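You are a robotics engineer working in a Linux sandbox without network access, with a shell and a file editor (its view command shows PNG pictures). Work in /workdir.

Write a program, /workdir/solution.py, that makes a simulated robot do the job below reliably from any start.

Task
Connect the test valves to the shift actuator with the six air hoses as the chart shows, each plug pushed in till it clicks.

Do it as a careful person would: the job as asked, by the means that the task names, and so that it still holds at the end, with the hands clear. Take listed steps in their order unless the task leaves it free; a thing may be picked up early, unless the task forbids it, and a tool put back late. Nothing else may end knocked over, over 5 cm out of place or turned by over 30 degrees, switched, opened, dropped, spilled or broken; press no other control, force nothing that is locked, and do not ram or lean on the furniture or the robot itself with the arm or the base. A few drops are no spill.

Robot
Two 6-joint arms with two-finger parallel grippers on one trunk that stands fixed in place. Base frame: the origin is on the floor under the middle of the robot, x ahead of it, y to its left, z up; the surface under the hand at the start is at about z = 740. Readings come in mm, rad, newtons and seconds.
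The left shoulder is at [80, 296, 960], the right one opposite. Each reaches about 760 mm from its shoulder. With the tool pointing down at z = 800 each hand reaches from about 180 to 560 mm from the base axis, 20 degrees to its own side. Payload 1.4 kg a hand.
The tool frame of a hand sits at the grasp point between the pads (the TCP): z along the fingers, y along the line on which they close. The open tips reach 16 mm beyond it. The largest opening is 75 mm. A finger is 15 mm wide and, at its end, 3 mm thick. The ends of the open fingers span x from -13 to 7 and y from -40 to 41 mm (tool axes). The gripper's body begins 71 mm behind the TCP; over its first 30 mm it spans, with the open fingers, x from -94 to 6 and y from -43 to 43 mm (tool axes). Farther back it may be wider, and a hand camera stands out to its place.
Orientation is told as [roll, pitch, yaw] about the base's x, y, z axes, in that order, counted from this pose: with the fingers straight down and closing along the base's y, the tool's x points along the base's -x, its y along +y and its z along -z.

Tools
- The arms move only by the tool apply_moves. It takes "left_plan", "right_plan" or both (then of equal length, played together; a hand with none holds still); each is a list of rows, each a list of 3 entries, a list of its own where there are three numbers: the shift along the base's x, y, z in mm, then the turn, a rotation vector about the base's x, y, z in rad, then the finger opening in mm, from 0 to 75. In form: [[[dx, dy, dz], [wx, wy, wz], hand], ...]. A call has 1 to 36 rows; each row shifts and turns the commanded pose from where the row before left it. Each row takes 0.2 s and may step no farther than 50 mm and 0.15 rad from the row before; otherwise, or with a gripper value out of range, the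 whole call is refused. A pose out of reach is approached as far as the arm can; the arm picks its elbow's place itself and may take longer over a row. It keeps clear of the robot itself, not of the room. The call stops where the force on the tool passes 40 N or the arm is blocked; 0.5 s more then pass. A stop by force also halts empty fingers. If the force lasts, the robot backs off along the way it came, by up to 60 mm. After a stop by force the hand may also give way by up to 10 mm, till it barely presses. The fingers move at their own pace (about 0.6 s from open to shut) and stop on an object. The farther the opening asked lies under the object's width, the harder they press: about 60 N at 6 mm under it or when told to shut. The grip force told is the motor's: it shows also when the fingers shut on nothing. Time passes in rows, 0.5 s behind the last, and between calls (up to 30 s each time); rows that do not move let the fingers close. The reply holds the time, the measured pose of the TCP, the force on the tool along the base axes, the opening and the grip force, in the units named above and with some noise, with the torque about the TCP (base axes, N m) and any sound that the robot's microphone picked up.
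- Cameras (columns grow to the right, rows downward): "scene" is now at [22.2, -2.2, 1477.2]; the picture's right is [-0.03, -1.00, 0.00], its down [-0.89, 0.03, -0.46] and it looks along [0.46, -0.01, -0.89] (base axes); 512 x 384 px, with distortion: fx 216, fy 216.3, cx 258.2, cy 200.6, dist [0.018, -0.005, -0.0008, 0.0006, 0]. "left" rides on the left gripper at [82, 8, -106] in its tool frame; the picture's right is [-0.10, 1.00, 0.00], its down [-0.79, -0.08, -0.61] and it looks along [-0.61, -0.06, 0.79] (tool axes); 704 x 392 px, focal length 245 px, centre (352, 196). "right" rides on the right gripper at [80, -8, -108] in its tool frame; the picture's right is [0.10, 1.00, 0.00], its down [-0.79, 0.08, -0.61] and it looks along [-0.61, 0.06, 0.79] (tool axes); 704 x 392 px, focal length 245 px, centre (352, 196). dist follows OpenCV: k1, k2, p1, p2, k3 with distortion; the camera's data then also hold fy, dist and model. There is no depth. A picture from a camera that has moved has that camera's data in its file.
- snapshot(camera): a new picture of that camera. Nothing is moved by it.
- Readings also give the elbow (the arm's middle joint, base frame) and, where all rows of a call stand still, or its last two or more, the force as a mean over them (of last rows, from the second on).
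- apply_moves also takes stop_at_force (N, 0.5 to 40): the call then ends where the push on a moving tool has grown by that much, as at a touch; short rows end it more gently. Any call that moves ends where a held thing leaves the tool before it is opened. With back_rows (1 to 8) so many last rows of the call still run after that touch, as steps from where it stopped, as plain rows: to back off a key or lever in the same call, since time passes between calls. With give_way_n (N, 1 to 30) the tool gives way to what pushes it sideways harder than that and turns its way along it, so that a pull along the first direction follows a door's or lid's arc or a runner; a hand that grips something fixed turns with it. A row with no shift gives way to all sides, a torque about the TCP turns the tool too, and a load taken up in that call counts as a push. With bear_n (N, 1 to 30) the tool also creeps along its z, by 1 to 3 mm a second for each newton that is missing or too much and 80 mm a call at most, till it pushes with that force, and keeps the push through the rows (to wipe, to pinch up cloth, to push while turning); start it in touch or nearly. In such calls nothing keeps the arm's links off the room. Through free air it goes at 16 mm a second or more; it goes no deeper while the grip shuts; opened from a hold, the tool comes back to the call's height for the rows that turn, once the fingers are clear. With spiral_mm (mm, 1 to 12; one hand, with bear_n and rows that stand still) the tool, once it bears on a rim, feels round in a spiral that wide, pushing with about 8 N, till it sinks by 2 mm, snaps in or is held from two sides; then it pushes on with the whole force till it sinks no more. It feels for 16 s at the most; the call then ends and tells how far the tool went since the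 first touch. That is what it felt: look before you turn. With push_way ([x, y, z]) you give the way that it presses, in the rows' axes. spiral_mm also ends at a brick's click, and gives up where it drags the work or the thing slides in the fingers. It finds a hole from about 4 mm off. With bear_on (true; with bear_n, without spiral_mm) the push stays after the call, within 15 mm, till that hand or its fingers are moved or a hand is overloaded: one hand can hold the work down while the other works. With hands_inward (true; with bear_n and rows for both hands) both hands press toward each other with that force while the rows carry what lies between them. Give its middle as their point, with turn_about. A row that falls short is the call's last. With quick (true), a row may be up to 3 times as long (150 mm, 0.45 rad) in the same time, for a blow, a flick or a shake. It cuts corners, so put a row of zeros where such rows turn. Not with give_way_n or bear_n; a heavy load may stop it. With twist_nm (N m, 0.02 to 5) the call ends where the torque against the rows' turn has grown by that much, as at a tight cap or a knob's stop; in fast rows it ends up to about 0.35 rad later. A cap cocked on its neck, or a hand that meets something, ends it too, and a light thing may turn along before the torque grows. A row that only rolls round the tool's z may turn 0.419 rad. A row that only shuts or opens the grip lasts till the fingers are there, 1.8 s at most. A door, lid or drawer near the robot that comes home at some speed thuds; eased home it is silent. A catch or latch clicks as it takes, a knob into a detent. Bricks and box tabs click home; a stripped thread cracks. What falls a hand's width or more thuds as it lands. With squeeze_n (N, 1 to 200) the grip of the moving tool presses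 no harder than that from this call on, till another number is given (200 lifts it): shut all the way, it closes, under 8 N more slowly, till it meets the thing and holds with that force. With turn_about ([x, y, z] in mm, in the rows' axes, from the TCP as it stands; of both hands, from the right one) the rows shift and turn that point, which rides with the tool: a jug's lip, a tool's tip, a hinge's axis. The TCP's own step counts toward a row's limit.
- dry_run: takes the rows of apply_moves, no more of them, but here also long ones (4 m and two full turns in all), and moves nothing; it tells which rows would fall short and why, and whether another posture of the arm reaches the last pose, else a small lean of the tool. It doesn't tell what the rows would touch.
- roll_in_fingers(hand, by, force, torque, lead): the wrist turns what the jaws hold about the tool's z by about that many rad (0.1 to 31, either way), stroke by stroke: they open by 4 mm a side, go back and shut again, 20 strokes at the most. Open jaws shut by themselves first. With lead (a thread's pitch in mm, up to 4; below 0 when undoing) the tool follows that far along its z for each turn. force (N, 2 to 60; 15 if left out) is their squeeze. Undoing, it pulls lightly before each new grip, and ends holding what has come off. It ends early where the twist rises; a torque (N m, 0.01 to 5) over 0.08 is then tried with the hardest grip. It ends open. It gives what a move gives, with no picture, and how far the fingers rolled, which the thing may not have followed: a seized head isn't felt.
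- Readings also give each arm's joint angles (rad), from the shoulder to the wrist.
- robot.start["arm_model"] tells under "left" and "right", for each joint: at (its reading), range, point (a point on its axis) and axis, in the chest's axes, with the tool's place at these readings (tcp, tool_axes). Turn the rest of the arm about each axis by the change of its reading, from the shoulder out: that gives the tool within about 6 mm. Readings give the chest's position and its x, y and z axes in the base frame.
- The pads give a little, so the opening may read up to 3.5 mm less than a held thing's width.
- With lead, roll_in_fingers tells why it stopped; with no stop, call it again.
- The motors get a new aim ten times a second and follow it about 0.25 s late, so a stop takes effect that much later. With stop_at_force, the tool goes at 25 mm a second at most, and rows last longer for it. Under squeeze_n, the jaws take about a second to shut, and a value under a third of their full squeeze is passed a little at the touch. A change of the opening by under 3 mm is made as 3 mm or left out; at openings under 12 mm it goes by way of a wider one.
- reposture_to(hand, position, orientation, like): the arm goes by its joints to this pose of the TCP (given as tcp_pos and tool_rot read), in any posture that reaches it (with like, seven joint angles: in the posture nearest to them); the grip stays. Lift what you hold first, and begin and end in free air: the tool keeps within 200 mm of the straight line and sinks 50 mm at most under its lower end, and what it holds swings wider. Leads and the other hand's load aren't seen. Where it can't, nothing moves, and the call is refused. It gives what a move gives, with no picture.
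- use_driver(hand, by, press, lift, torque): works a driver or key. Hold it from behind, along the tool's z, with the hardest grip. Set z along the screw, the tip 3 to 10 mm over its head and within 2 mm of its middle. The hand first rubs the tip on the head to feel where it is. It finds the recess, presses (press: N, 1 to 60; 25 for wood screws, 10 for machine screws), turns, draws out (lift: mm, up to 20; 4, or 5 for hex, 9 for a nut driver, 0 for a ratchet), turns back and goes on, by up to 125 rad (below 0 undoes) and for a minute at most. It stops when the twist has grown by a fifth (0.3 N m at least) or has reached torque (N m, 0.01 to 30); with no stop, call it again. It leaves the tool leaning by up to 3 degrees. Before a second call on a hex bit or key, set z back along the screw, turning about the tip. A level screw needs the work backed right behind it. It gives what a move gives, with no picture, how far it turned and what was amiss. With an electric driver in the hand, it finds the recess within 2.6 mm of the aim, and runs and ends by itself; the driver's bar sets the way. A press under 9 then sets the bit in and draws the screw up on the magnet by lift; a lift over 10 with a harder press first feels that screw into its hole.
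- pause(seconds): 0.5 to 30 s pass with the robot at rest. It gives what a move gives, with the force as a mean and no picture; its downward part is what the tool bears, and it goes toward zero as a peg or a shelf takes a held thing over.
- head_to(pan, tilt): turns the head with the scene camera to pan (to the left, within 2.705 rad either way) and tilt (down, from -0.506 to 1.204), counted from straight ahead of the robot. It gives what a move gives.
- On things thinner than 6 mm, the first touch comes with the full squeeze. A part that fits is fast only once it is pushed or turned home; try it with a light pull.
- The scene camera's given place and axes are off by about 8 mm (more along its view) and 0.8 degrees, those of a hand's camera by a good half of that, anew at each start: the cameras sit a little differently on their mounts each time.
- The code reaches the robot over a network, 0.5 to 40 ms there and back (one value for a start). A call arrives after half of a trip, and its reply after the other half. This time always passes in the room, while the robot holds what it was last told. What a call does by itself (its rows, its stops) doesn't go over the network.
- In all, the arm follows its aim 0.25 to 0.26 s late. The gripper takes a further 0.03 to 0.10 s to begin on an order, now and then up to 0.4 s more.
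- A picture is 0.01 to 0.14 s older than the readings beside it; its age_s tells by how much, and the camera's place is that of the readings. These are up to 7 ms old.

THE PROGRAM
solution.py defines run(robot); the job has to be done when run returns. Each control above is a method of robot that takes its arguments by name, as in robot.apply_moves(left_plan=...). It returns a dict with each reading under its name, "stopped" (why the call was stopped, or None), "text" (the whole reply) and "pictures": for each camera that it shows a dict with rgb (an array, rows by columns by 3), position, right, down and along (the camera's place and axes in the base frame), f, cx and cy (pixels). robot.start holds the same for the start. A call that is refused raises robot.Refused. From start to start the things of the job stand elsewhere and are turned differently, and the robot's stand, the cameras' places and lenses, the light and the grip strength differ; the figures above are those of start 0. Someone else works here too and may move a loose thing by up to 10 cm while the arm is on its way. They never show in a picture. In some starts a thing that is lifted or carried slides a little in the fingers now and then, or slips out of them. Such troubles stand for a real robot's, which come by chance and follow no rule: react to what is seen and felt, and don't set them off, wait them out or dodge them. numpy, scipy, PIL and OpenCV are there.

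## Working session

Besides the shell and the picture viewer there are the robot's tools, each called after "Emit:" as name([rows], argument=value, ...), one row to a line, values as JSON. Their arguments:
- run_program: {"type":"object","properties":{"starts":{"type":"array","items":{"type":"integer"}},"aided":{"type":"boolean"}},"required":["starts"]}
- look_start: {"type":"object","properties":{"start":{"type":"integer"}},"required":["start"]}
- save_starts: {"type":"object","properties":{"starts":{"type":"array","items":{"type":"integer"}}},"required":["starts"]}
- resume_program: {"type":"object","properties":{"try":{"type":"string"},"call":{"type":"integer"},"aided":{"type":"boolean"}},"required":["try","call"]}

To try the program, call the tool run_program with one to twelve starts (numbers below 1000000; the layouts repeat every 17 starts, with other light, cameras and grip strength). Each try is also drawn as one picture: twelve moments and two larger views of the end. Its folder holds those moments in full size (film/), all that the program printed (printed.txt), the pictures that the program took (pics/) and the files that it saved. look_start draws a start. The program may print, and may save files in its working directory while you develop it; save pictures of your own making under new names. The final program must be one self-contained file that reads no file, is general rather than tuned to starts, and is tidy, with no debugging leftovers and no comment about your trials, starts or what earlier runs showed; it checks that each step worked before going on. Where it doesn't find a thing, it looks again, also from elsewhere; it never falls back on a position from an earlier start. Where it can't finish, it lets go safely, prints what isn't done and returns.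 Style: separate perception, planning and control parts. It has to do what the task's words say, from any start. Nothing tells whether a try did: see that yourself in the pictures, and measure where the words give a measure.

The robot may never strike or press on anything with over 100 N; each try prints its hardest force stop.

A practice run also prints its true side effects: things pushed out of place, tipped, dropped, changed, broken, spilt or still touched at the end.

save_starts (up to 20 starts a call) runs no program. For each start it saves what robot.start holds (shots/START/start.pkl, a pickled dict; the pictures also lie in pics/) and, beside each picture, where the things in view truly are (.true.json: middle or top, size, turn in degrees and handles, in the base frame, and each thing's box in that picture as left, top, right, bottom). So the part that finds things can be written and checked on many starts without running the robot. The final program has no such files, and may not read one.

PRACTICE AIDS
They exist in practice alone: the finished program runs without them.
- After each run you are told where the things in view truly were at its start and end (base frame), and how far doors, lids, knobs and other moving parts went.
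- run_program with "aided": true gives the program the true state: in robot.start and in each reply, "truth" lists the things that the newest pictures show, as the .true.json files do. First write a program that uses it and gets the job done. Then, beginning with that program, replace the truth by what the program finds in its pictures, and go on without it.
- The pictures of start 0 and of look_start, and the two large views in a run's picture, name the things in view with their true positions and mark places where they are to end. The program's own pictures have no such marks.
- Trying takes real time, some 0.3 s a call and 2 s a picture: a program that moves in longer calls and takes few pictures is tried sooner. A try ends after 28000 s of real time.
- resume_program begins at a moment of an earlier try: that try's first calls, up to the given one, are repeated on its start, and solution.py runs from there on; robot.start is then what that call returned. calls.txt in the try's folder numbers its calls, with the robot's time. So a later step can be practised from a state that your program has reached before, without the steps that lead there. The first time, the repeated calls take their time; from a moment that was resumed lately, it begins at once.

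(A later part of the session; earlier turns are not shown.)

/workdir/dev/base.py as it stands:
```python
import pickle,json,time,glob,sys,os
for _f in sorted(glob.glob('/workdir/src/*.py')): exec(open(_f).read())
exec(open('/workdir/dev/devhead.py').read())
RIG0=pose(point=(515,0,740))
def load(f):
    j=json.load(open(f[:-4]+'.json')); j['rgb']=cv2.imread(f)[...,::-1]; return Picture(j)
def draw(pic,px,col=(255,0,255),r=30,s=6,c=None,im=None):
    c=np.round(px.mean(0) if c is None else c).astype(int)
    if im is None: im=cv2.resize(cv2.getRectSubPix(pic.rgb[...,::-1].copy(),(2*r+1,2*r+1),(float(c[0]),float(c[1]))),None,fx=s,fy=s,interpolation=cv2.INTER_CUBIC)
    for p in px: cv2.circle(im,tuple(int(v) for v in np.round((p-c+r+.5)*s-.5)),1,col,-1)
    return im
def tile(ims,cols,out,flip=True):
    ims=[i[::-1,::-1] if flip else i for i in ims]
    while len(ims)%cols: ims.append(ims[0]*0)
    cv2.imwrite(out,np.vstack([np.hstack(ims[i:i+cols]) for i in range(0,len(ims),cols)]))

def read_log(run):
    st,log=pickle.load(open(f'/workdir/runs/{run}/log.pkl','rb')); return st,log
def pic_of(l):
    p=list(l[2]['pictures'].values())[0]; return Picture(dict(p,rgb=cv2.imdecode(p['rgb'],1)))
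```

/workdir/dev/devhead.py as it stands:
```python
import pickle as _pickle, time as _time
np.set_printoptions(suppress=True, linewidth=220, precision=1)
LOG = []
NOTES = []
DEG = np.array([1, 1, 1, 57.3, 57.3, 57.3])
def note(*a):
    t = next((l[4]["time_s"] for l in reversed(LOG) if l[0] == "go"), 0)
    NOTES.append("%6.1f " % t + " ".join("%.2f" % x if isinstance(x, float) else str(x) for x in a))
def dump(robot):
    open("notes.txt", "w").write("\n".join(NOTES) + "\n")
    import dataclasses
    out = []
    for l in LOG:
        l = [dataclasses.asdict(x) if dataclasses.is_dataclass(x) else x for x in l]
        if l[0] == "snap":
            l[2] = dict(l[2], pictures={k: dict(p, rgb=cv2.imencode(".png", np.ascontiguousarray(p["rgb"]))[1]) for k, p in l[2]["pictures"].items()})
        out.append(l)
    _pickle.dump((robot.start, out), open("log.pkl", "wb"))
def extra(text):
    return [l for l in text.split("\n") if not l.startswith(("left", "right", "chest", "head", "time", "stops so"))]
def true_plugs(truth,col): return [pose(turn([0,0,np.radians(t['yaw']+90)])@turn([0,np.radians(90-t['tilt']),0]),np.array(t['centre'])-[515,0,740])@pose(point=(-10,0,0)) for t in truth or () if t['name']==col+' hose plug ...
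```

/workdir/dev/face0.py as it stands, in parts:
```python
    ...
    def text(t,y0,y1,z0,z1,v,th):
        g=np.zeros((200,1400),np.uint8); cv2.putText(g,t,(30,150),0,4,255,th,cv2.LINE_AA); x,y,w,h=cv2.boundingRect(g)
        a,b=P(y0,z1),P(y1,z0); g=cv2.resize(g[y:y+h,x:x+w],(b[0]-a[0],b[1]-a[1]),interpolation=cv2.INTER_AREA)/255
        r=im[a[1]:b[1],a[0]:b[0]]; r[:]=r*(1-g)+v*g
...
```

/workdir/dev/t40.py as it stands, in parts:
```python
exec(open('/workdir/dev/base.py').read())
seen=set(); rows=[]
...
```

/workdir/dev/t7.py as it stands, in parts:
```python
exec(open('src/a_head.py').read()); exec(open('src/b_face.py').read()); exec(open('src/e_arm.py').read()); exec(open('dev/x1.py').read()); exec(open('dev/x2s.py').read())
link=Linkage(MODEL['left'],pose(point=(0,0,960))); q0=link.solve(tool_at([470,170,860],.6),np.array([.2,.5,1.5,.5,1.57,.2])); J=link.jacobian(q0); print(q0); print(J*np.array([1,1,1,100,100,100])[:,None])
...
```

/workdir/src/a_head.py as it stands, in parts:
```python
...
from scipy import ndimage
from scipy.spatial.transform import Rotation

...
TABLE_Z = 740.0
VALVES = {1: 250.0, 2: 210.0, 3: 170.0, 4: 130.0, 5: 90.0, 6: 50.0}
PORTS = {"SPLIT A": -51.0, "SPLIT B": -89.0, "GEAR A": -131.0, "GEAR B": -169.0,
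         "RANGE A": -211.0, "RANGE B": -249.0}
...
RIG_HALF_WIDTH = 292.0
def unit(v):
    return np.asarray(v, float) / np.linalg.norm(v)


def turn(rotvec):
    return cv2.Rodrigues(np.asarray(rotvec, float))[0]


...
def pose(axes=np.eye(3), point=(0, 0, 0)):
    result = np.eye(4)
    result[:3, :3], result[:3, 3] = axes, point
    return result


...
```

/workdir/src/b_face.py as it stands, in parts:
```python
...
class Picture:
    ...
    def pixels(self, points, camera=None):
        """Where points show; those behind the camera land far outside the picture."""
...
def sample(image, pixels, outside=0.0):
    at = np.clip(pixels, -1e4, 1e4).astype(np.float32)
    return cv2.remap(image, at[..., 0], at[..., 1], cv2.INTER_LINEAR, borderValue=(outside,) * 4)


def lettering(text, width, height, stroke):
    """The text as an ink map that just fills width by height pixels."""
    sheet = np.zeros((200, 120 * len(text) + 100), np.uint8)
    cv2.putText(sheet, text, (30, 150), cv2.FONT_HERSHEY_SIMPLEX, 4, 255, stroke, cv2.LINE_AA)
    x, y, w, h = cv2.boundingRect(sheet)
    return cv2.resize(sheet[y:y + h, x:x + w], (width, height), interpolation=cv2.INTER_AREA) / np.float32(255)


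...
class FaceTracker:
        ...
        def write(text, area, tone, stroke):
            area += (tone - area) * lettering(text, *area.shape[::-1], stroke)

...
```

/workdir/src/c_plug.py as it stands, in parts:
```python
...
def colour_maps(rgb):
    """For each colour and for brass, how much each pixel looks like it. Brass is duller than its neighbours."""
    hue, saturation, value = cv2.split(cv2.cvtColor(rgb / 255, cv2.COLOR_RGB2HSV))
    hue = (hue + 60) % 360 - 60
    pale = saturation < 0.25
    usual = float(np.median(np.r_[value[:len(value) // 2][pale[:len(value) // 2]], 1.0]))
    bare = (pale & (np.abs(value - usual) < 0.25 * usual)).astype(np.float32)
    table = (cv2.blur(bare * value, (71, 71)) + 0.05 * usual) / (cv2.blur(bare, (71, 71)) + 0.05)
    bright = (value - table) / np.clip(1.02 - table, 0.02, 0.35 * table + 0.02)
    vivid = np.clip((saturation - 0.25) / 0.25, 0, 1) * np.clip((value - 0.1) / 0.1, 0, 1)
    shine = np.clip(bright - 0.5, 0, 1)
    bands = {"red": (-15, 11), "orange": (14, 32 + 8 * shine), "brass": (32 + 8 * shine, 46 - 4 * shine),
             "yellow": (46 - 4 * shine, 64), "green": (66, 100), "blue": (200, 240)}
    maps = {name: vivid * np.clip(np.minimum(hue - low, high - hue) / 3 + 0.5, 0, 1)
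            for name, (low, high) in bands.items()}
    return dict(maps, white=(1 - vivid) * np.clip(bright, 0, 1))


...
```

View /workdir/v/m.png

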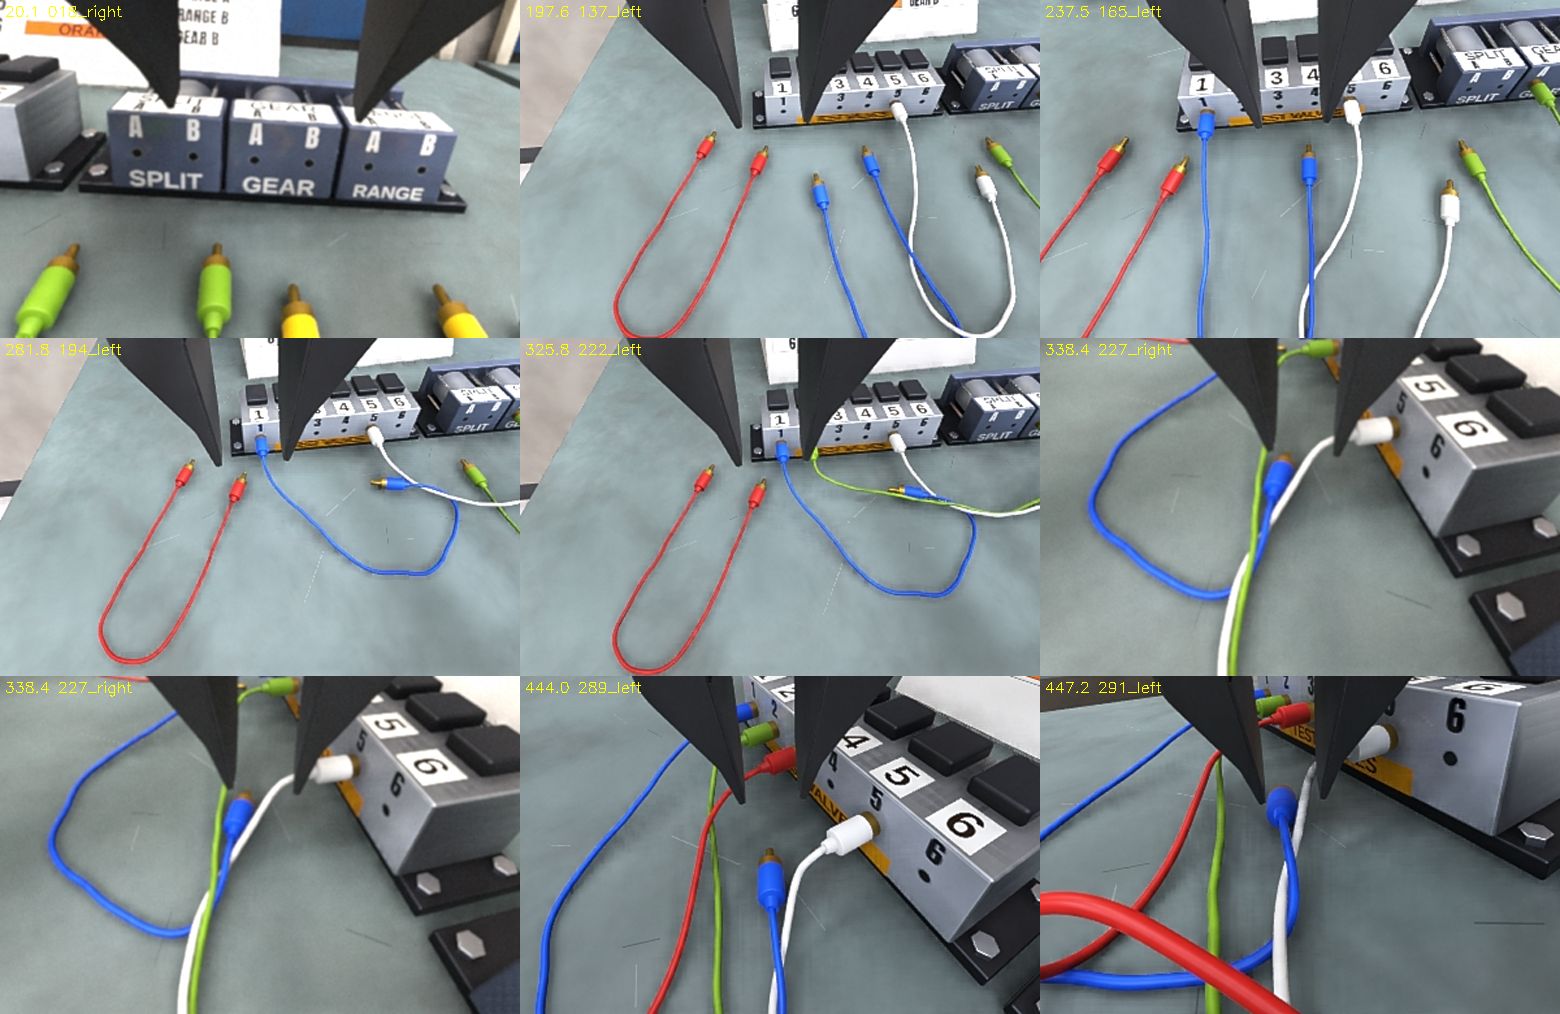

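```bash
cd /workdir && python - <<'E' 2>/dev/null
import cv2,numpy as np
ims=[]
for k in (0,3,5,9,12,15):
    import glob
    f=glob.glob(f'/workdir/shots/{k}/pics/*scene.png')[0]
    ims.append(cv2.resize(cv2.imread(f)[20:240,120:400],None,fx=1.9,fy=1.9,interpolation=cv2.INTER_CUBIC))
a=np.vstack([np.hstack(ims[i:i+3]) for i in (0,3)])
b=np.hstack([cv2.imread(f'/workdir/runs/004_start{k}/pics/018_right.png')[::-1,::-1] for k in (0,4)])
b=cv2.resize(b,(a.shape[1],int(b.shape[0]*a.shape[1]/b.shape[1])))
cv2.imwrite('/workdir/v/m.png',np.vstack([a,b]))
E
cat shots/0/pics/*scene.true.json | python -c "
import json,sys
d=json.load(sys.stdin)
for t in (d if isinstance(d,list) else d.get('things',d)):
    if 'hose' not in t['name']: print(t)
"
```

```text
(no output)
```

View /workdir/v/m.png

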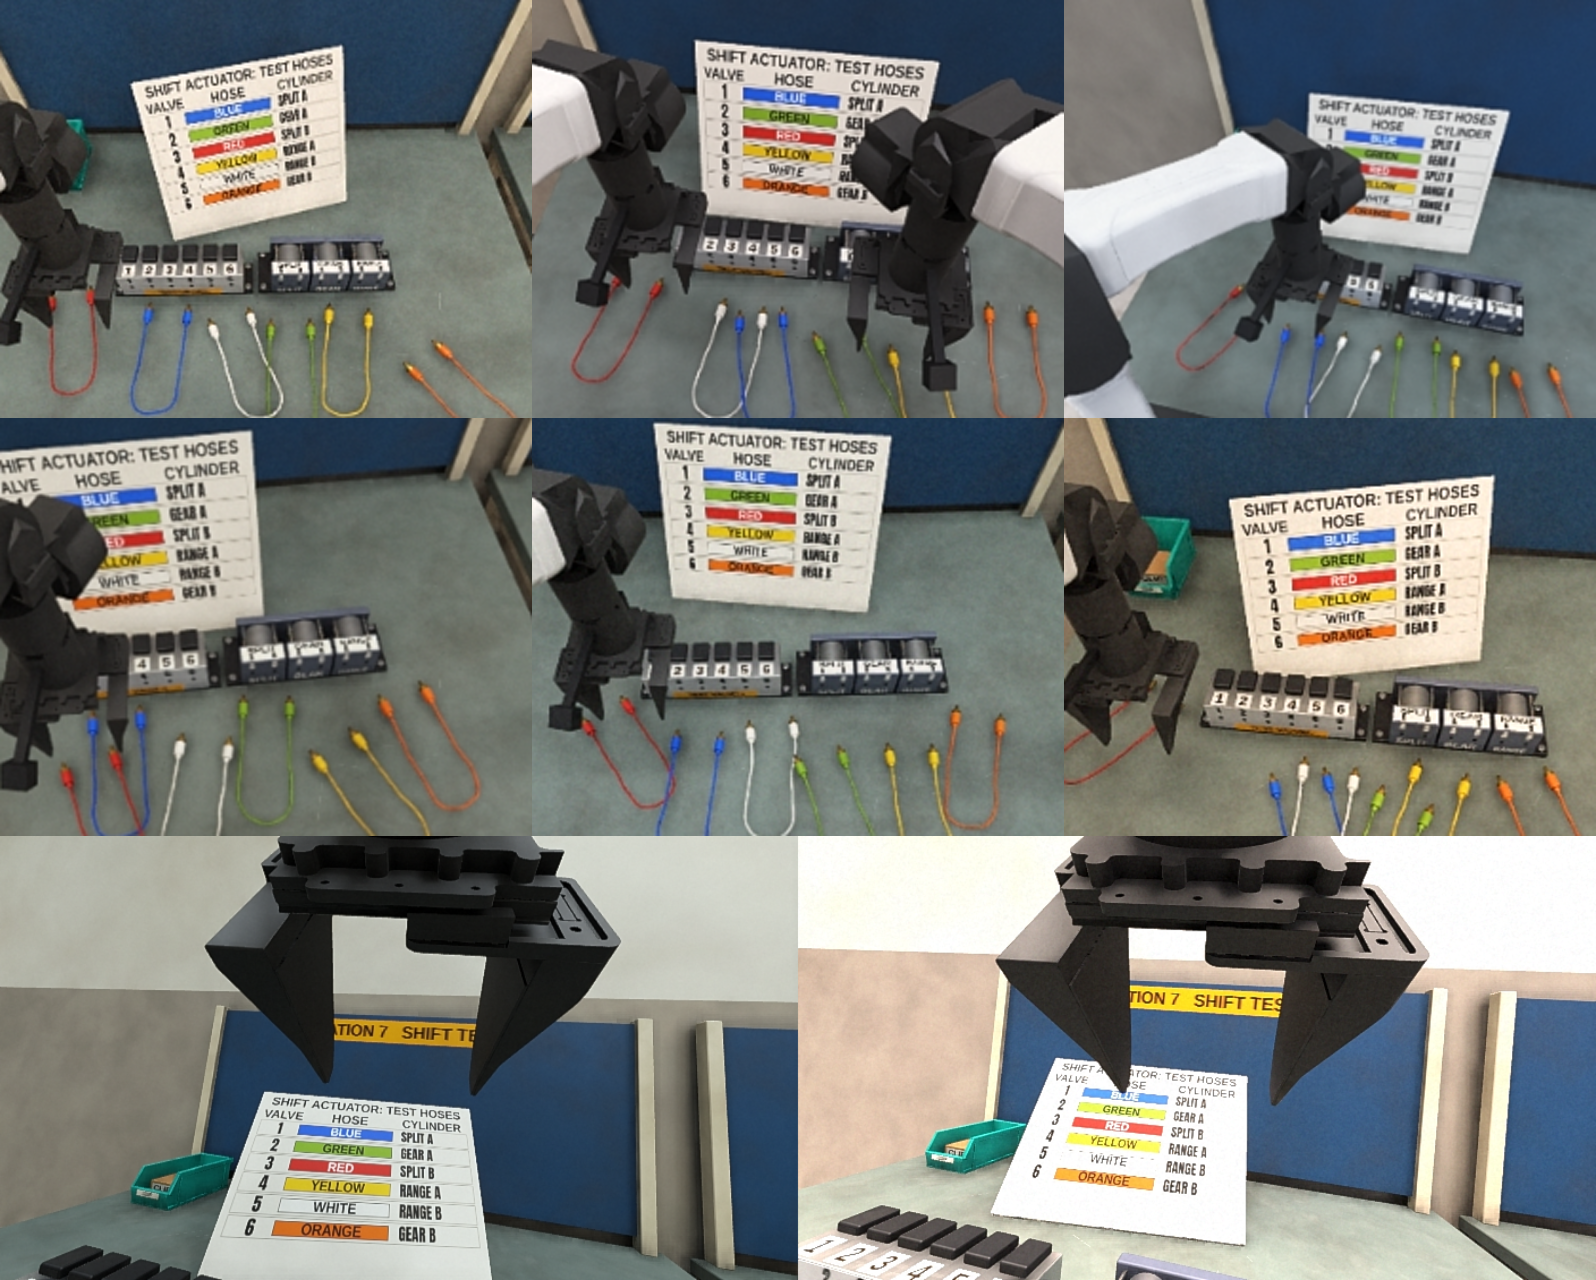

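```bash
cd /workdir && cat > dev/t41.py <<'E'
exec(open('/workdir/dev/base.py').read())
st,log=read_log('024_start0')
snaps=[l for l in log if l[0]=='snap']
out=[]
X,Y=np.meshgrid(np.arange(130,-60,-.5),np.arange(320,-320,-.5),indexing='ij')
for l in snaps[:12]:
    if l[5] is None: continue
    pic=pic_of(l); cam=l[6]
    if cam[2,3]<330: continue
    P=np.stack([X,Y,0*X+70],-1)
    out.append(sample(pic.rgb,pic.pixels(P,cam))[...,::-1].copy())
pic=load('/workdir/runs/004_start0/pics/002_scene.png')
out=out[:2]+[sample(pic.rgb,pic.pixels(np.stack([X+515,Y,0*X+810],-1)))[...,::-1].copy()]
for im in out:
    for x in range(0,121,20): cv2.putText(im,str(x),(0,int((130-x)*2)+4),0,.4,(0,255,255),1); cv2.line(im,(25,int((130-x)*2)),(45,int((130-x)*2)),(0,255,255),1); cv2.line(im,(625,int((130-x)*2)),(655,int((130-x)*2)),(0,255,255),1)
cv2.imwrite('/workdir/v/m.png',np.vstack(out))
E
python dev/t41.py 2>&1 | tail -3
```

```text
(no output)
```

View /workdir/v/m.png

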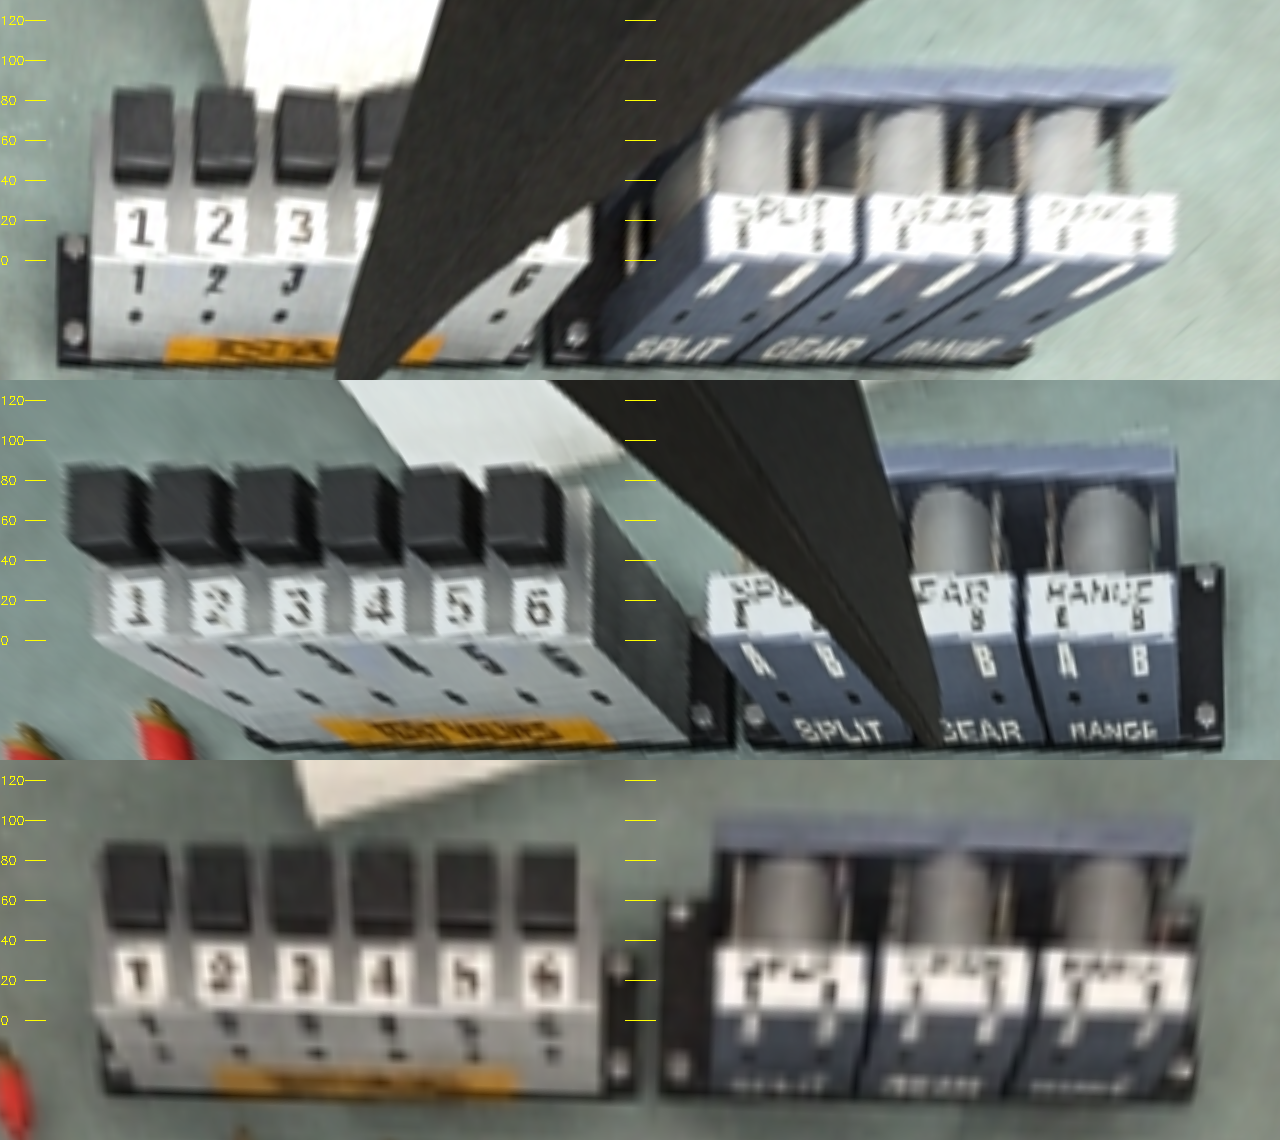

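```bash
cd /workdir && cp -r src dev/src_026 && cat > src/b_rig.py <<'E'


def rig_pattern():
    """Points on the two blocks and round them, and how bright each is."""
    spots = [(x, y, 6, 35) for x in (12, 35, 58) for y in (17, -17)]
    spots += [(x, y, 70, 50) for x in (16, 50) for y in (-110, -190)]
    for y in VALVES.values():
        spots += [(47, y, 80, 40), (68, y, 80, 40), (57, y - 20, 70, 100), (0, y - 20, 45, 150), (0, y, 28, 140)]
    for y in PORTS.values():
        spots += [(0, y, 45, 70), (0, y, 28, 70), (50, y, 62, 110)]
    for y in (*VALVES.values(), *PORTS.values()):
        spots += [(8, y, 70, 190), (25, y, 70, 180), (-5, y, 4, 60), (-25, y, 0, 110)]
    return np.array(spots, float)[:, :3], np.array(spots, float)[:, 3]


def find_rig(picture):
    """The rig's rough pose from a scene picture, or None."""
    points, tones = rig_pattern()
    gray, tones = cv2.GaussianBlur(picture.gray, (0, 0), 0.8), unit(tones - tones.mean())
    x, y, yaw = 550.0, 0.0, 0.0
    for step, count in ((9.0, 25), (2.0, 5)):
        steps = step * np.arange(-count, count + 1)
        places = np.stack(np.broadcast_arrays(*np.meshgrid(x + steps, y + steps), TABLE_Z), -1).reshape(-1, 3)
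        found = []
        for angle in yaw + steps[abs(steps) < 120] / RIG_HALF_WIDTH:
            seen = sample(gray, picture.pixels(places[:, None] + points @ turn([0, 0, angle]).T))
            scores = seen @ tones / (seen.std(1) + 5) / np.sqrt(len(tones))
            found.append((scores.max(), *places[scores.argmax(), :2], angle))
        score, x, y, yaw = max(found)
    note("rig", float(score), float(x), float(y), float(yaw))  #dev
    return pose(turn([0, 0, yaw]), (x, y, TABLE_Z)) if score > 0.7 else None


# The chart is read in a flat view: its colour bars span BAR from left to right, and each row is ROW high.
ROW, BAR, CHART_WIDTH = 40, (100, 300), 480
BY_HUE = ("red", "orange", "yellow", "green", "blue")


def coloured_bars(rgb):
    """The bars that stand on white paper in an upright picture, from the top down: their corners and hues."""
    hue, saturation, value = cv2.split(cv2.cvtColor(np.float32(rgb) / 255, cv2.COLOR_RGB2HSV))
    vivid = (saturation > 0.35) & (value > 0.3)
    blobs, _ = ndimage.label(ndimage.binary_closing(vivid, np.ones((1, 7))))
    bars = []
    for number in np.flatnonzero(np.bincount(blobs.ravel())[1:] > 100) + 1:
        blob = blobs == number
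        spots = np.argwhere(blob)[:, ::-1].astype(np.float32)
        middle, size, angle = cv2.minAreaRect(spots)
        rim = ndimage.binary_dilation(blob, iterations=3) & ~ndimage.binary_dilation(blob, iterations=2)
        if max(size) > 3 * min(size) and np.mean((saturation[rim] < 0.25) & (value[rim] > 0.45)) > 0.75:
            corners = [spots[(spots @ way).argmax()] for way in ((-1, -2), (1, -2), (1, 2), (-1, 2))]
            bars.append((np.array(corners), np.median((hue[blob & vivid] + 60) % 360)))
    return sorted(bars, key=lambda bar: bar[0][:, 1].mean())


def likeness(cell, texts):
    """How much the dark print in a cell looks like each of the texts."""
    ink = np.clip((np.percentile(cell, 80) - cell) / max(np.ptp(cell), 1.0) - 0.15, 0, 1)
    strokes = ndimage.binary_opening(ink > 0.25, np.ones((8, 1)))
    x, y, width, height = cv2.boundingRect(strokes.astype(np.uint8))
    if min(width, height) < 4:
        return np.zeros(len(texts))
    patch = np.pad(ink[y:y + height, x:x + width], 2)
    return np.array([cv2.matchTemplate(patch, cv2.GaussianBlur(lettering(text, width, height, 22), (0, 0), 1.3),
                                       cv2.TM_CCOEFF_NORMED).max() for text in texts])


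def read_column(flat, left, right, texts):
    """Which of the texts stands in each row, each of them once, and how well that matches."""
    scores = np.array([likeness(row[4:-4, left:right], texts) for row in np.split(flat, len(texts))])
    LOG.append(("column", scores))  #dev
    rows, choice = linear_sum_assignment(scores, maximize=True)
    return [texts[index] for index in choice], scores[rows, choice].min()


def read_chart(picture):
    """For each colour the y of its valve and of its port, or None if the chart doesn't show whole."""
    upright = np.s_[::-1, ::-1] if picture.camera[2, 1] > 0 else np.s_[:]
    bars, readings = coloured_bars(picture.rgb[upright]), []
    if len(bars) != len(BY_HUE):
        return None
    colours = [BY_HUE[rank] for rank in np.argsort(np.argsort([hue for _, hue in bars]))]
    for white in range(len(VALVES)):
        corners = [(BAR[side], (row + part) * ROW) for row in range(len(VALVES)) if row != white
                   for side, part in ((0, 0.17), (1, 0.17), (1, 0.83), (0, 0.83))]
        mapping, _ = cv2.findHomography(np.float32(corners), np.concatenate([corners for corners, _ in bars]))
        flat = cv2.warpPerspective(np.ascontiguousarray(picture.gray[upright]), mapping, (CHART_WIDTH, len(VALVES) * ROW),
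                                   flags=cv2.INTER_CUBIC | cv2.WARP_INVERSE_MAP)
        valves, valves_match = read_column(flat, BAR[0] - 85, BAR[0] - 15, [str(number) for number in VALVES])
        ports, ports_match = read_column(flat, BAR[1] + 8, BAR[1] + 140, list(PORTS))
        rows = zip(colours[:white] + ["white"] + colours[white:], valves, ports)
        readings.append((min(valves_match, ports_match),
                         {colour: (VALVES[int(valve)], PORTS[port]) for colour, valve, port in rows}))
        LOG.append(("flat", readings[-1][0], flat))  #dev
    match, chart = max(readings, key=lambda reading: reading[0])
    note("chart", float(match), chart)  #dev
    return chart if match > 0.3 else None
E
sed -i 's/^from scipy.spatial.transform import Rotation/from scipy.optimize import linear_sum_assignment\nfrom scipy.spatial.transform import Rotation/' src/a_head.py
cat > dev/t42.py <<'E'
exec(open('/workdir/dev/base.py').read())
np.set_printoptions(precision=2)
TRUE={c:(VALVES[i+1],PORTS[p]) for i,(c,p) in enumerate(zip(COLOURS,("SPLIT A", "GEAR A", "SPLIT B", "RANGE A", "RANGE B", "GEAR B")))}
if 'rig' in sys.argv:
  for f in [f'/workdir/runs/004_start{k}/pics/002_scene.png' for k in range(12)]+[glob.glob(f'/workdir/shots/{k}/pics/*scene.png')[0] for k in range(17)]:
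    t=time.time(); find_rig(load(f)); print(f[9:30],NOTES[-1],'%.1f s'%(time.time()-t))
else:
  ims=[]
  for k in range(12):
    LOG.clear(); t=time.time(); pic=load(f'/workdir/runs/004_start{k}/pics/018_right.png'); c=read_chart(pic)
    fl=[l for l in LOG if l[0]=='flat']
    print(k,len(coloured_bars(pic.rgb[::-1,::-1])),c==TRUE,np.array([l[1] for l in fl]),'%.1f s'%(time.time()-t))
    if fl:
        b=int(np.argmax([l[1] for l in fl])); ims.append(np.clip(fl[b][2],0,255).astype(np.uint8))
        if k in (0,4): print(np.hstack([l[1] for l in LOG if l[0]=='column'][2*b:2*b+2]))
  tile(ims,3,'/workdir/v/m.png',False)
E
python dev/t42.py rig 2>&1 | tail -30; python dev/t42.py 2>&1 | tail -30
```

```text
runs/004_start0/pics/    0.0 rig 0.83 519.00 -5.00 -0.01 0.7 s
runs/004_start1/pics/    0.0 rig 0.84 523.00 -4.00 0.02 0.7 s
runs/004_start2/pics/    0.0 rig 0.83 521.00 0.00 -0.01 0.8 s
runs/004_start3/pics/    0.0 rig 0.83 521.00 13.00 0.02 0.8 s
runs/004_start4/pics/    0.0 rig 0.81 516.00 25.00 0.01 0.7 s
runs/004_start5/pics/    0.0 rig 0.84 503.00 -20.00 0.01 0.8 s
runs/004_start6/pics/    0.0 rig 0.84 527.00 -12.00 -0.01 0.7 s
runs/004_start7/pics/    0.0 rig 0.82 518.00 -4.00 0.01 0.8 s
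runs/004_start8/pics/    0.0 rig 0.82 516.00 11.00 0.01 0.8 s
runs/004_start9/pics/    0.0 rig 0.83 530.00 7.00 0.02 0.7 s
runs/004_start10/pics    0.0 rig 0.83 529.00 6.00 0.01 0.7 s
runs/004_start11/pics    0.0 rig 0.82 500.00 -4.00 0.00 0.7 s
shots/0/pics/000_scen    0.0 rig 0.83 519.00 -5.00 -0.01 0.7 s
shots/1/pics/000_scen    0.0 rig 0.60 523.00 -11.00 0.02 0.8 s
shots/2/pics/000_scen    0.0 rig 0.80 521.00 -4.00 -0.01 0.8 s
shots/3/pics/000_scen    0.0 rig 0.52 517.00 20.00 -0.00 0.8 s
shots/4/pics/000_scen    0.0 rig 0.81 516.00 25.00 0.01 0.7 s
shots/5/pics/000_scen    0.0 rig 0.52 503.00 -20.00 0.02 0.7 s
shots/6/pics/000_scen    0.0 rig 0.56 527.00 -18.00 -0.01 0.7 s
shots/7/pics/000_scen    0.0 rig 0.59 519.00 -16.00 0.04 0.9 s
shots/8/pics/000_scen    0.0 rig 0.58 516.00 5.00 0.01 0.8 s
shots/9/pics/000_scen    0.0 rig 0.62 528.00 3.00 0.04 0.7 s
shots/10/pics/000_sce    0.0 rig 0.83 528.00 2.00 0.00 0.7 s
shots/11/pics/000_sce    0.0 rig 0.60 500.00 -2.00 0.01 0.7 s
shots/12/pics/000_sce    0.0 rig 0.75 518.00 -7.00 0.01 0.8 s
shots/13/pics/000_sce    0.0 rig 0.61 500.00 2.00 0.02 0.9 s
shots/14/pics/000_sce    0.0 rig 0.53 518.00 -18.00 0.02 0.8 s
shots/15/pics/000_sce    0.0 rig 0.84 523.00 -5.00 0.01 0.7 s
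shots/16/pics/000_sce    0.0 rig 0.59 531.00 -14.00 0.01 0.7 s
0 5 True [-0.01 -0.04  0.06  0.18  0.43  0.  ] 0.3 s
[[0.78 0.2  0.46 0.36 0.13 0.29 0.7  0.65 0.4  0.39 0.36 0.38]
 [0.41 0.78 0.33 0.15 0.2  0.25 0.33 0.25 0.54 0.48 0.38 0.39]
 [0.44 0.47 0.74 0.31 0.37 0.2  0.56 0.64 0.28 0.37 0.29 0.42]
 [0.45 0.2  0.29 0.43 0.35 0.5  0.28 0.18 0.29 0.19 0.56 0.49]
 [0.24 0.19 0.41 0.15 0.71 0.36 0.22 0.24 0.23 0.25 0.48 0.52]
 [0.15 0.15 0.22 0.2  0.53 0.57 0.27 0.31 0.47 0.53 0.33 0.44]]
1 6 False [] 0.2 s
2 7 False [] 0.2 s
3 5 True [ 0.02 -0.08 -0.19  0.33  0.41  0.  ] 0.3 s
4 7 False [] 0.2 s
5 7 False [] 0.2 s
6 7 False [] 0.2 s
7 7 False [] 0.2 s
8 5 True [ 0.02 -0.06  0.07  0.    0.41  0.  ] 0.3 s
9 8 False [] 0.2 s
10 5 True [ 0.11 -0.05 -0.05  0.27  0.43  0.  ] 0.3 s
11 6 False [] 0.2 s
```

View /workdir/v/m.png

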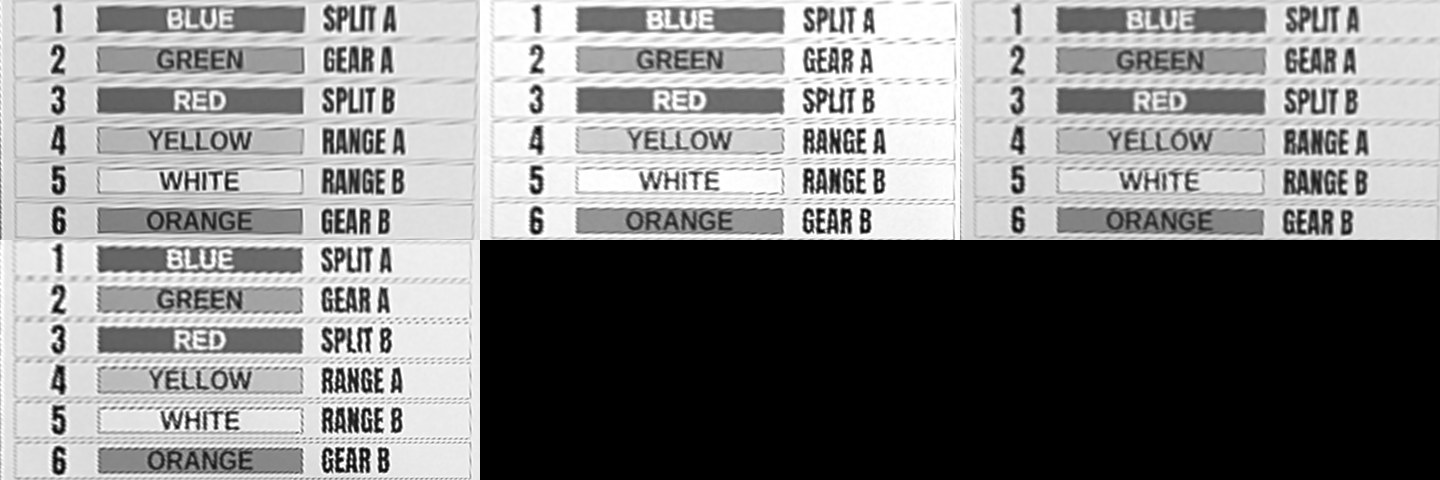

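```bash
cd /workdir && cat > dev/t43.py <<'E'
exec(open('/workdir/dev/base.py').read())
ims=[]
for k in (1,2,4,5,6,7,9,11):
    pic=load(f'/workdir/runs/004_start{k}/pics/018_right.png'); rgb=pic.rgb[::-1,::-1]
    im=cv2.resize(rgb[...,::-1],None,fx=2,fy=2,interpolation=cv2.INTER_CUBIC)
    for c,h in coloured_bars(rgb): cv2.polylines(im,[np.int32(c*2+1)],True,(255,0,255),1)
    ims.append(im[380:784,330:930])
tile(ims,3,'/workdir/v/m.png',False)
E
python dev/t43.py 2>&1 | tail -3
```

```text
(no output)
```

View /workdir/v/m.png

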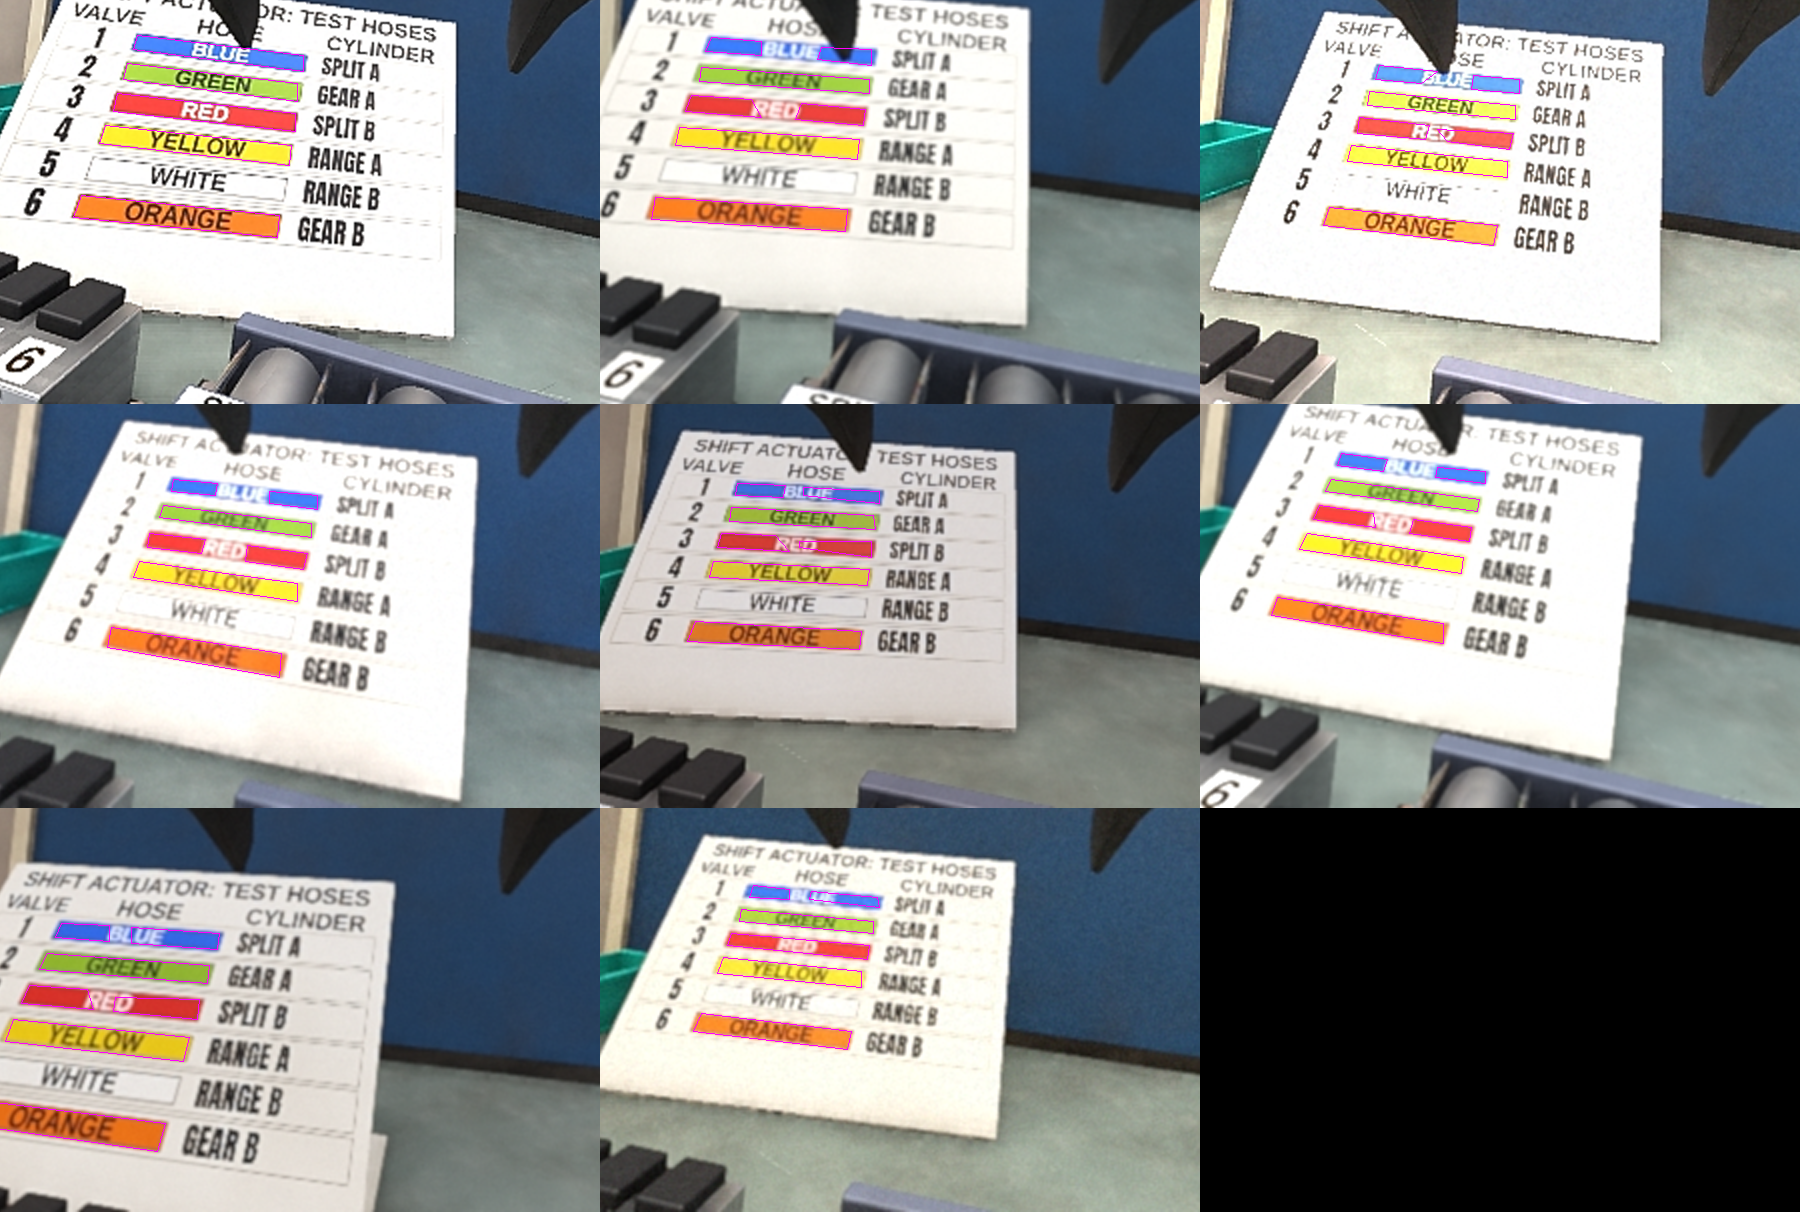

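```bash
cd /workdir && python - <<'E'
s=open('src/b_rig.py').read()
a=s.index('def coloured_bars'); b=s.index('def read_chart')
s=s[:a]+'''def coloured_bars(rgb):
    """The bars that stand on white paper in an upright picture, from the top down: their corners and hues."""
    hue, saturation, value = hsv_of(rgb)
    paper, bars = (saturation < 0.25) & (value > 0.45), []
    for low, high, lettering_gap in ((-25, 12, 25), (12, 150, 3), (190, 260, 25)):
        vivid = (saturation > 0.35) & (value > 0.3) & (hue > low) & (hue <= high)
        blobs, _ = ndimage.label(ndimage.binary_closing(vivid, np.ones((1, lettering_gap))))
        for number in np.flatnonzero(np.bincount(blobs.ravel())[1:] > 200) + 1:
            blob = blobs == number
            spots = np.argwhere(blob)[:, ::-1].astype(np.float32)
            size = cv2.minAreaRect(spots)[1]
            rim = ndimage.binary_dilation(blob, iterations=3) & ~ndimage.binary_dilation(blob, iterations=2)
            if 3 < max(size) / min(size) < 14 and paper[rim].mean() > 0.7:
                corners = [spots[(spots @ way).argmax()] for way in ((-1, -1), (1, -1), (1, 1), (-1, 1))]
                bars.append((np.array(corners), hue[blob & vivid].mean()))
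    return sorted(bars, key=lambda bar: bar[0][:, 1].mean())


def likeness(cell, texts):
    """How much the dark print in a cell looks like each of the texts. A last letter counts as much as a word."""
    ink = np.clip((np.percentile(cell, 80) - cell) / max(np.ptp(cell), 1.0) - 0.15, 0, 1)
    x, y, width, height = cv2.boundingRect(ndimage.binary_opening(ink > 0.2, np.ones((6, 1))).astype(np.uint8))
    words = [text.split() for text in texts]
    spans = [(x, width)] if len(words[0]) == 1 else [(x, width - 18), (x + width - 13, 13)]
    if min(spans[0][1], height) < 4:
        return np.zeros(len(texts))

    def match(word, left, wide):
        letters = cv2.GaussianBlur(np.pad(lettering(word, wide, height, 26), 1), (0, 0), 1.2)
        return cv2.matchTemplate(np.pad(ink, 3)[y:y + height + 6, left:left + wide + 6], letters, cv2.TM_CCOEFF_NORMED).max()

    return np.array([np.mean([match(word, *span) for word, span in zip(text, spans)]) for text in words])


def read_column(flat, left, right, texts):
    """Which of the texts stands in each row, each of them once, and how well that matches."""
    scores = np.array([likeness(row[4:-4, left:right], texts) for row in np.split(flat, len(texts))])
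    LOG.append(("column", scores))  #dev
    rows, choice = linear_sum_assignment(scores, maximize=True)
    return [texts[index] for index in choice], scores[rows, choice].min()


'''+s[b:]
open('src/b_rig.py','w').write(s)
s=open('src/b_face.py').read()
s=s.replace('''def lettering(''','''def hsv_of(rgb):
    """Hue in degrees from -60 (purple) on, saturation and value."""
    hue, saturation, value = cv2.split(cv2.cvtColor(np.float32(rgb) / 255, cv2.COLOR_RGB2HSV))
    return (hue + 60) % 360 - 60, saturation, value


def lettering(''',1)
open('src/b_face.py','w').write(s)
s=open('src/c_plug.py').read()
s=s.replace('''    hue, saturation, value = cv2.split(cv2.cvtColor(rgb / 255, cv2.COLOR_RGB2HSV))
    hue = (hue + 60) % 360 - 60
''','''    hue, saturation, value = hsv_of(rgb)
''')
open('src/c_plug.py','w').write(s)
E
cat >> dev/t42.py <<'E'
E
sed -i "s/        if k in (0,4): print.*/        S=[l[1] for l in LOG if l[0]=='column'][2*b:2*b+2]; T=[0,2,1,4,5,3]; M=[S[0],S[1][:,T]]; print('   margins',[np.round(min(m[i,i]+m[j,j]-m[i,j]-m[j,i] for i in range(6) for j in range(i)),2) for m in M],[np.diag(m).min().round(2) for m in M],np.array([h for _,h in coloured_bars(pic.rgb[::-1,::-1])]).round())/" dev/t42.py; python dev/t42.py 2>&1 | tail -30
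```

```text
0 5 True [0.02 0.15 0.1  0.37 0.62 0.  ] 0.5 s
   margins [np.float32(0.22), np.float32(0.22)] [np.float32(0.62), np.float32(0.66)] [221.  84.   3.  52.  24.]
1 6 False [] 0.2 s
2 5 True [0.03 0.02 0.05 0.11 0.7  0.  ] 0.4 s
   margins [np.float32(0.24), np.float32(0.21)] [np.float32(0.75), np.float32(0.7)] [222.  81.   2.  51.  23.]
3 5 True [ 0.1  -0.1  -0.17  0.08  0.61  0.08] 0.5 s
   margins [np.float32(0.2), np.float32(0.22)] [np.float32(0.63), np.float32(0.61)] [222.  81.   2.  49.  22.]
4 5 True [0.09 0.01 0.11 0.41 0.56 0.  ] 0.4 s
   margins [np.float32(0.21), np.float32(0.21)] [np.float32(0.56), np.float32(0.59)] [213.  65.   5.  58.  33.]
5 5 True [ 0.13 -0.07  0.03  0.05  0.66  0.  ] 0.4 s
   margins [np.float32(0.11), np.float32(0.19)] [np.float32(0.72), np.float32(0.66)] [222.  81.   2.  50.  21.]
6 5 True [ 0.09 -0.04  0.11  0.43  0.66  0.  ] 0.4 s
   margins [np.float32(0.26), np.float32(0.22)] [np.float32(0.66), np.float32(0.69)] [223.  73.   3.  50.  24.]
7 5 True [ 0.1  -0.04  0.01  0.44  0.66  0.  ] 0.4 s
   margins [np.float32(0.08), np.float32(0.16)] [np.float32(0.69), np.float32(0.66)] [220.  80.   3.  54.  24.]
8 5 True [0.05 0.03 0.13 0.41 0.56 0.  ] 0.5 s
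   margins [np.float32(0.19), np.float32(0.25)] [np.float32(0.56), np.float32(0.69)] [223.  85.   0.  49.  22.]
9 5 True [ 0.11  0.01 -0.2   0.42  0.69  0.26] 0.5 s
   margins [np.float32(0.21), np.float32(0.22)] [np.float32(0.75), np.float32(0.69)] [224.  77.   3.  48.  22.]
10 5 True [ 0.09 -0.14 -0.02  0.38  0.57  0.18] 0.4 s
   margins [np.float32(0.19), np.float32(0.19)] [np.float32(0.6), np.float32(0.57)] [221.  78.   4.  48.  23.]
11 5 True [ 0.17 -0.04  0.02  0.2   0.68  0.  ] 0.4 s
   margins [np.float32(0.2), np.float32(0.18)] [np.float32(0.81), np.float32(0.68)] [221.  74.   5.  52.  26.]
```

```bash
cd /workdir && sed -i 's/return chart if match > 0.3 else None/return chart if match > 0.45 else None/' src/b_rig.py && cat > dev/t44.py <<'E'
exec(open('/workdir/dev/base.py').read())
pic=load('/workdir/runs/004_start1/pics/018_right.png')
for c,h in coloured_bars(pic.rgb[::-1,::-1]): print(c.ravel(),h)
ims=[]
for n in ('467_right','469_right'):
    pic=load(f'/workdir/runs/026_start4/pics/{n}.png'); m=colour_maps(pic.rgb.astype(np.float32))
    sl=np.s_[40:240,220:600]
    vis=np.zeros(pic.rgb.shape,np.float32)
    for k,c in dict(orange=(0,128,255),yellow=(0,255,255),brass=(255,0,255),red=(0,0,255),green=(0,255,0),blue=(255,0,0),white=(255,255,255)).items(): vis+=m[k][...,None]*np.float32(c)
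    ims+=[cv2.resize(x[sl],None,fx=2,fy=2,interpolation=cv2.INTER_NEAREST) for x in (pic.rgb[...,::-1],np.clip(vis,0,255).astype(np.uint8))]
tile(ims,2,'/workdir/v/m.png',False)
h,s,v=hsv_of(pic.rgb)
np.set_printoptions(precision=0)
for name,(u,r0,r1) in dict(orange=(350,76,124),yellow=(424,170,204)).items():
    print(name); print(pic.rgb[r0:r1:2,u].T); print(h[r0:r1:2,u])
E
python dev/t44.py 2>&1 | tail -30
```

```text
[233. 207. 318. 218. 317. 224. 231. 214.] 219.85715
[228. 221. 315. 232. 314. 239. 226. 229.] 78.117424
[223. 236. 312. 246. 312. 255. 220. 244.] 2.057032
[217. 252. 310. 262. 309. 272. 214. 261.] 54.21415
[205. 287. 304. 297. 303. 308. 201. 298.] 24.077898
[ 26. 373.  71. 390.  72. 391.  24. 386.] 35.53825
orange
[[255 255 236 233 255 255 255 255 255 255 255 254 255 255 255 255 255 249 249 250 167 153 137 128]
 [255 255 147 170 251 254 250 238 237 227 217 205 202 197 199 191 196 181 182 183 118 111 103  95]
 [170 163  33  65 146 141 137 123 121 108  99  90  84  77  81  72  78  65  64  70  28  42  38  39]]
[60. 60. 34. 38. 58. 59. 57. 52. 52. 49. 45. 42. 41. 40. 41. 39. 40. 38. 38. 38. 39. 37. 39. 38.]
yellow
[[125  99 169 196 223 231 255 255 253 255 250 254 254 255 255  94  81]
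 [123  73 123 141 162 170 244 252 253 255 251 254 255 255 255  77  76]
 [110  25  21  15  19   8  43  32  37  51  59  71  75  76 121  42  80]]
[ 52.  39.  41.  42.  42.  44.  57.  59.  60.  60.  60.  60.  60.  60.  60.  40. -48.]
```

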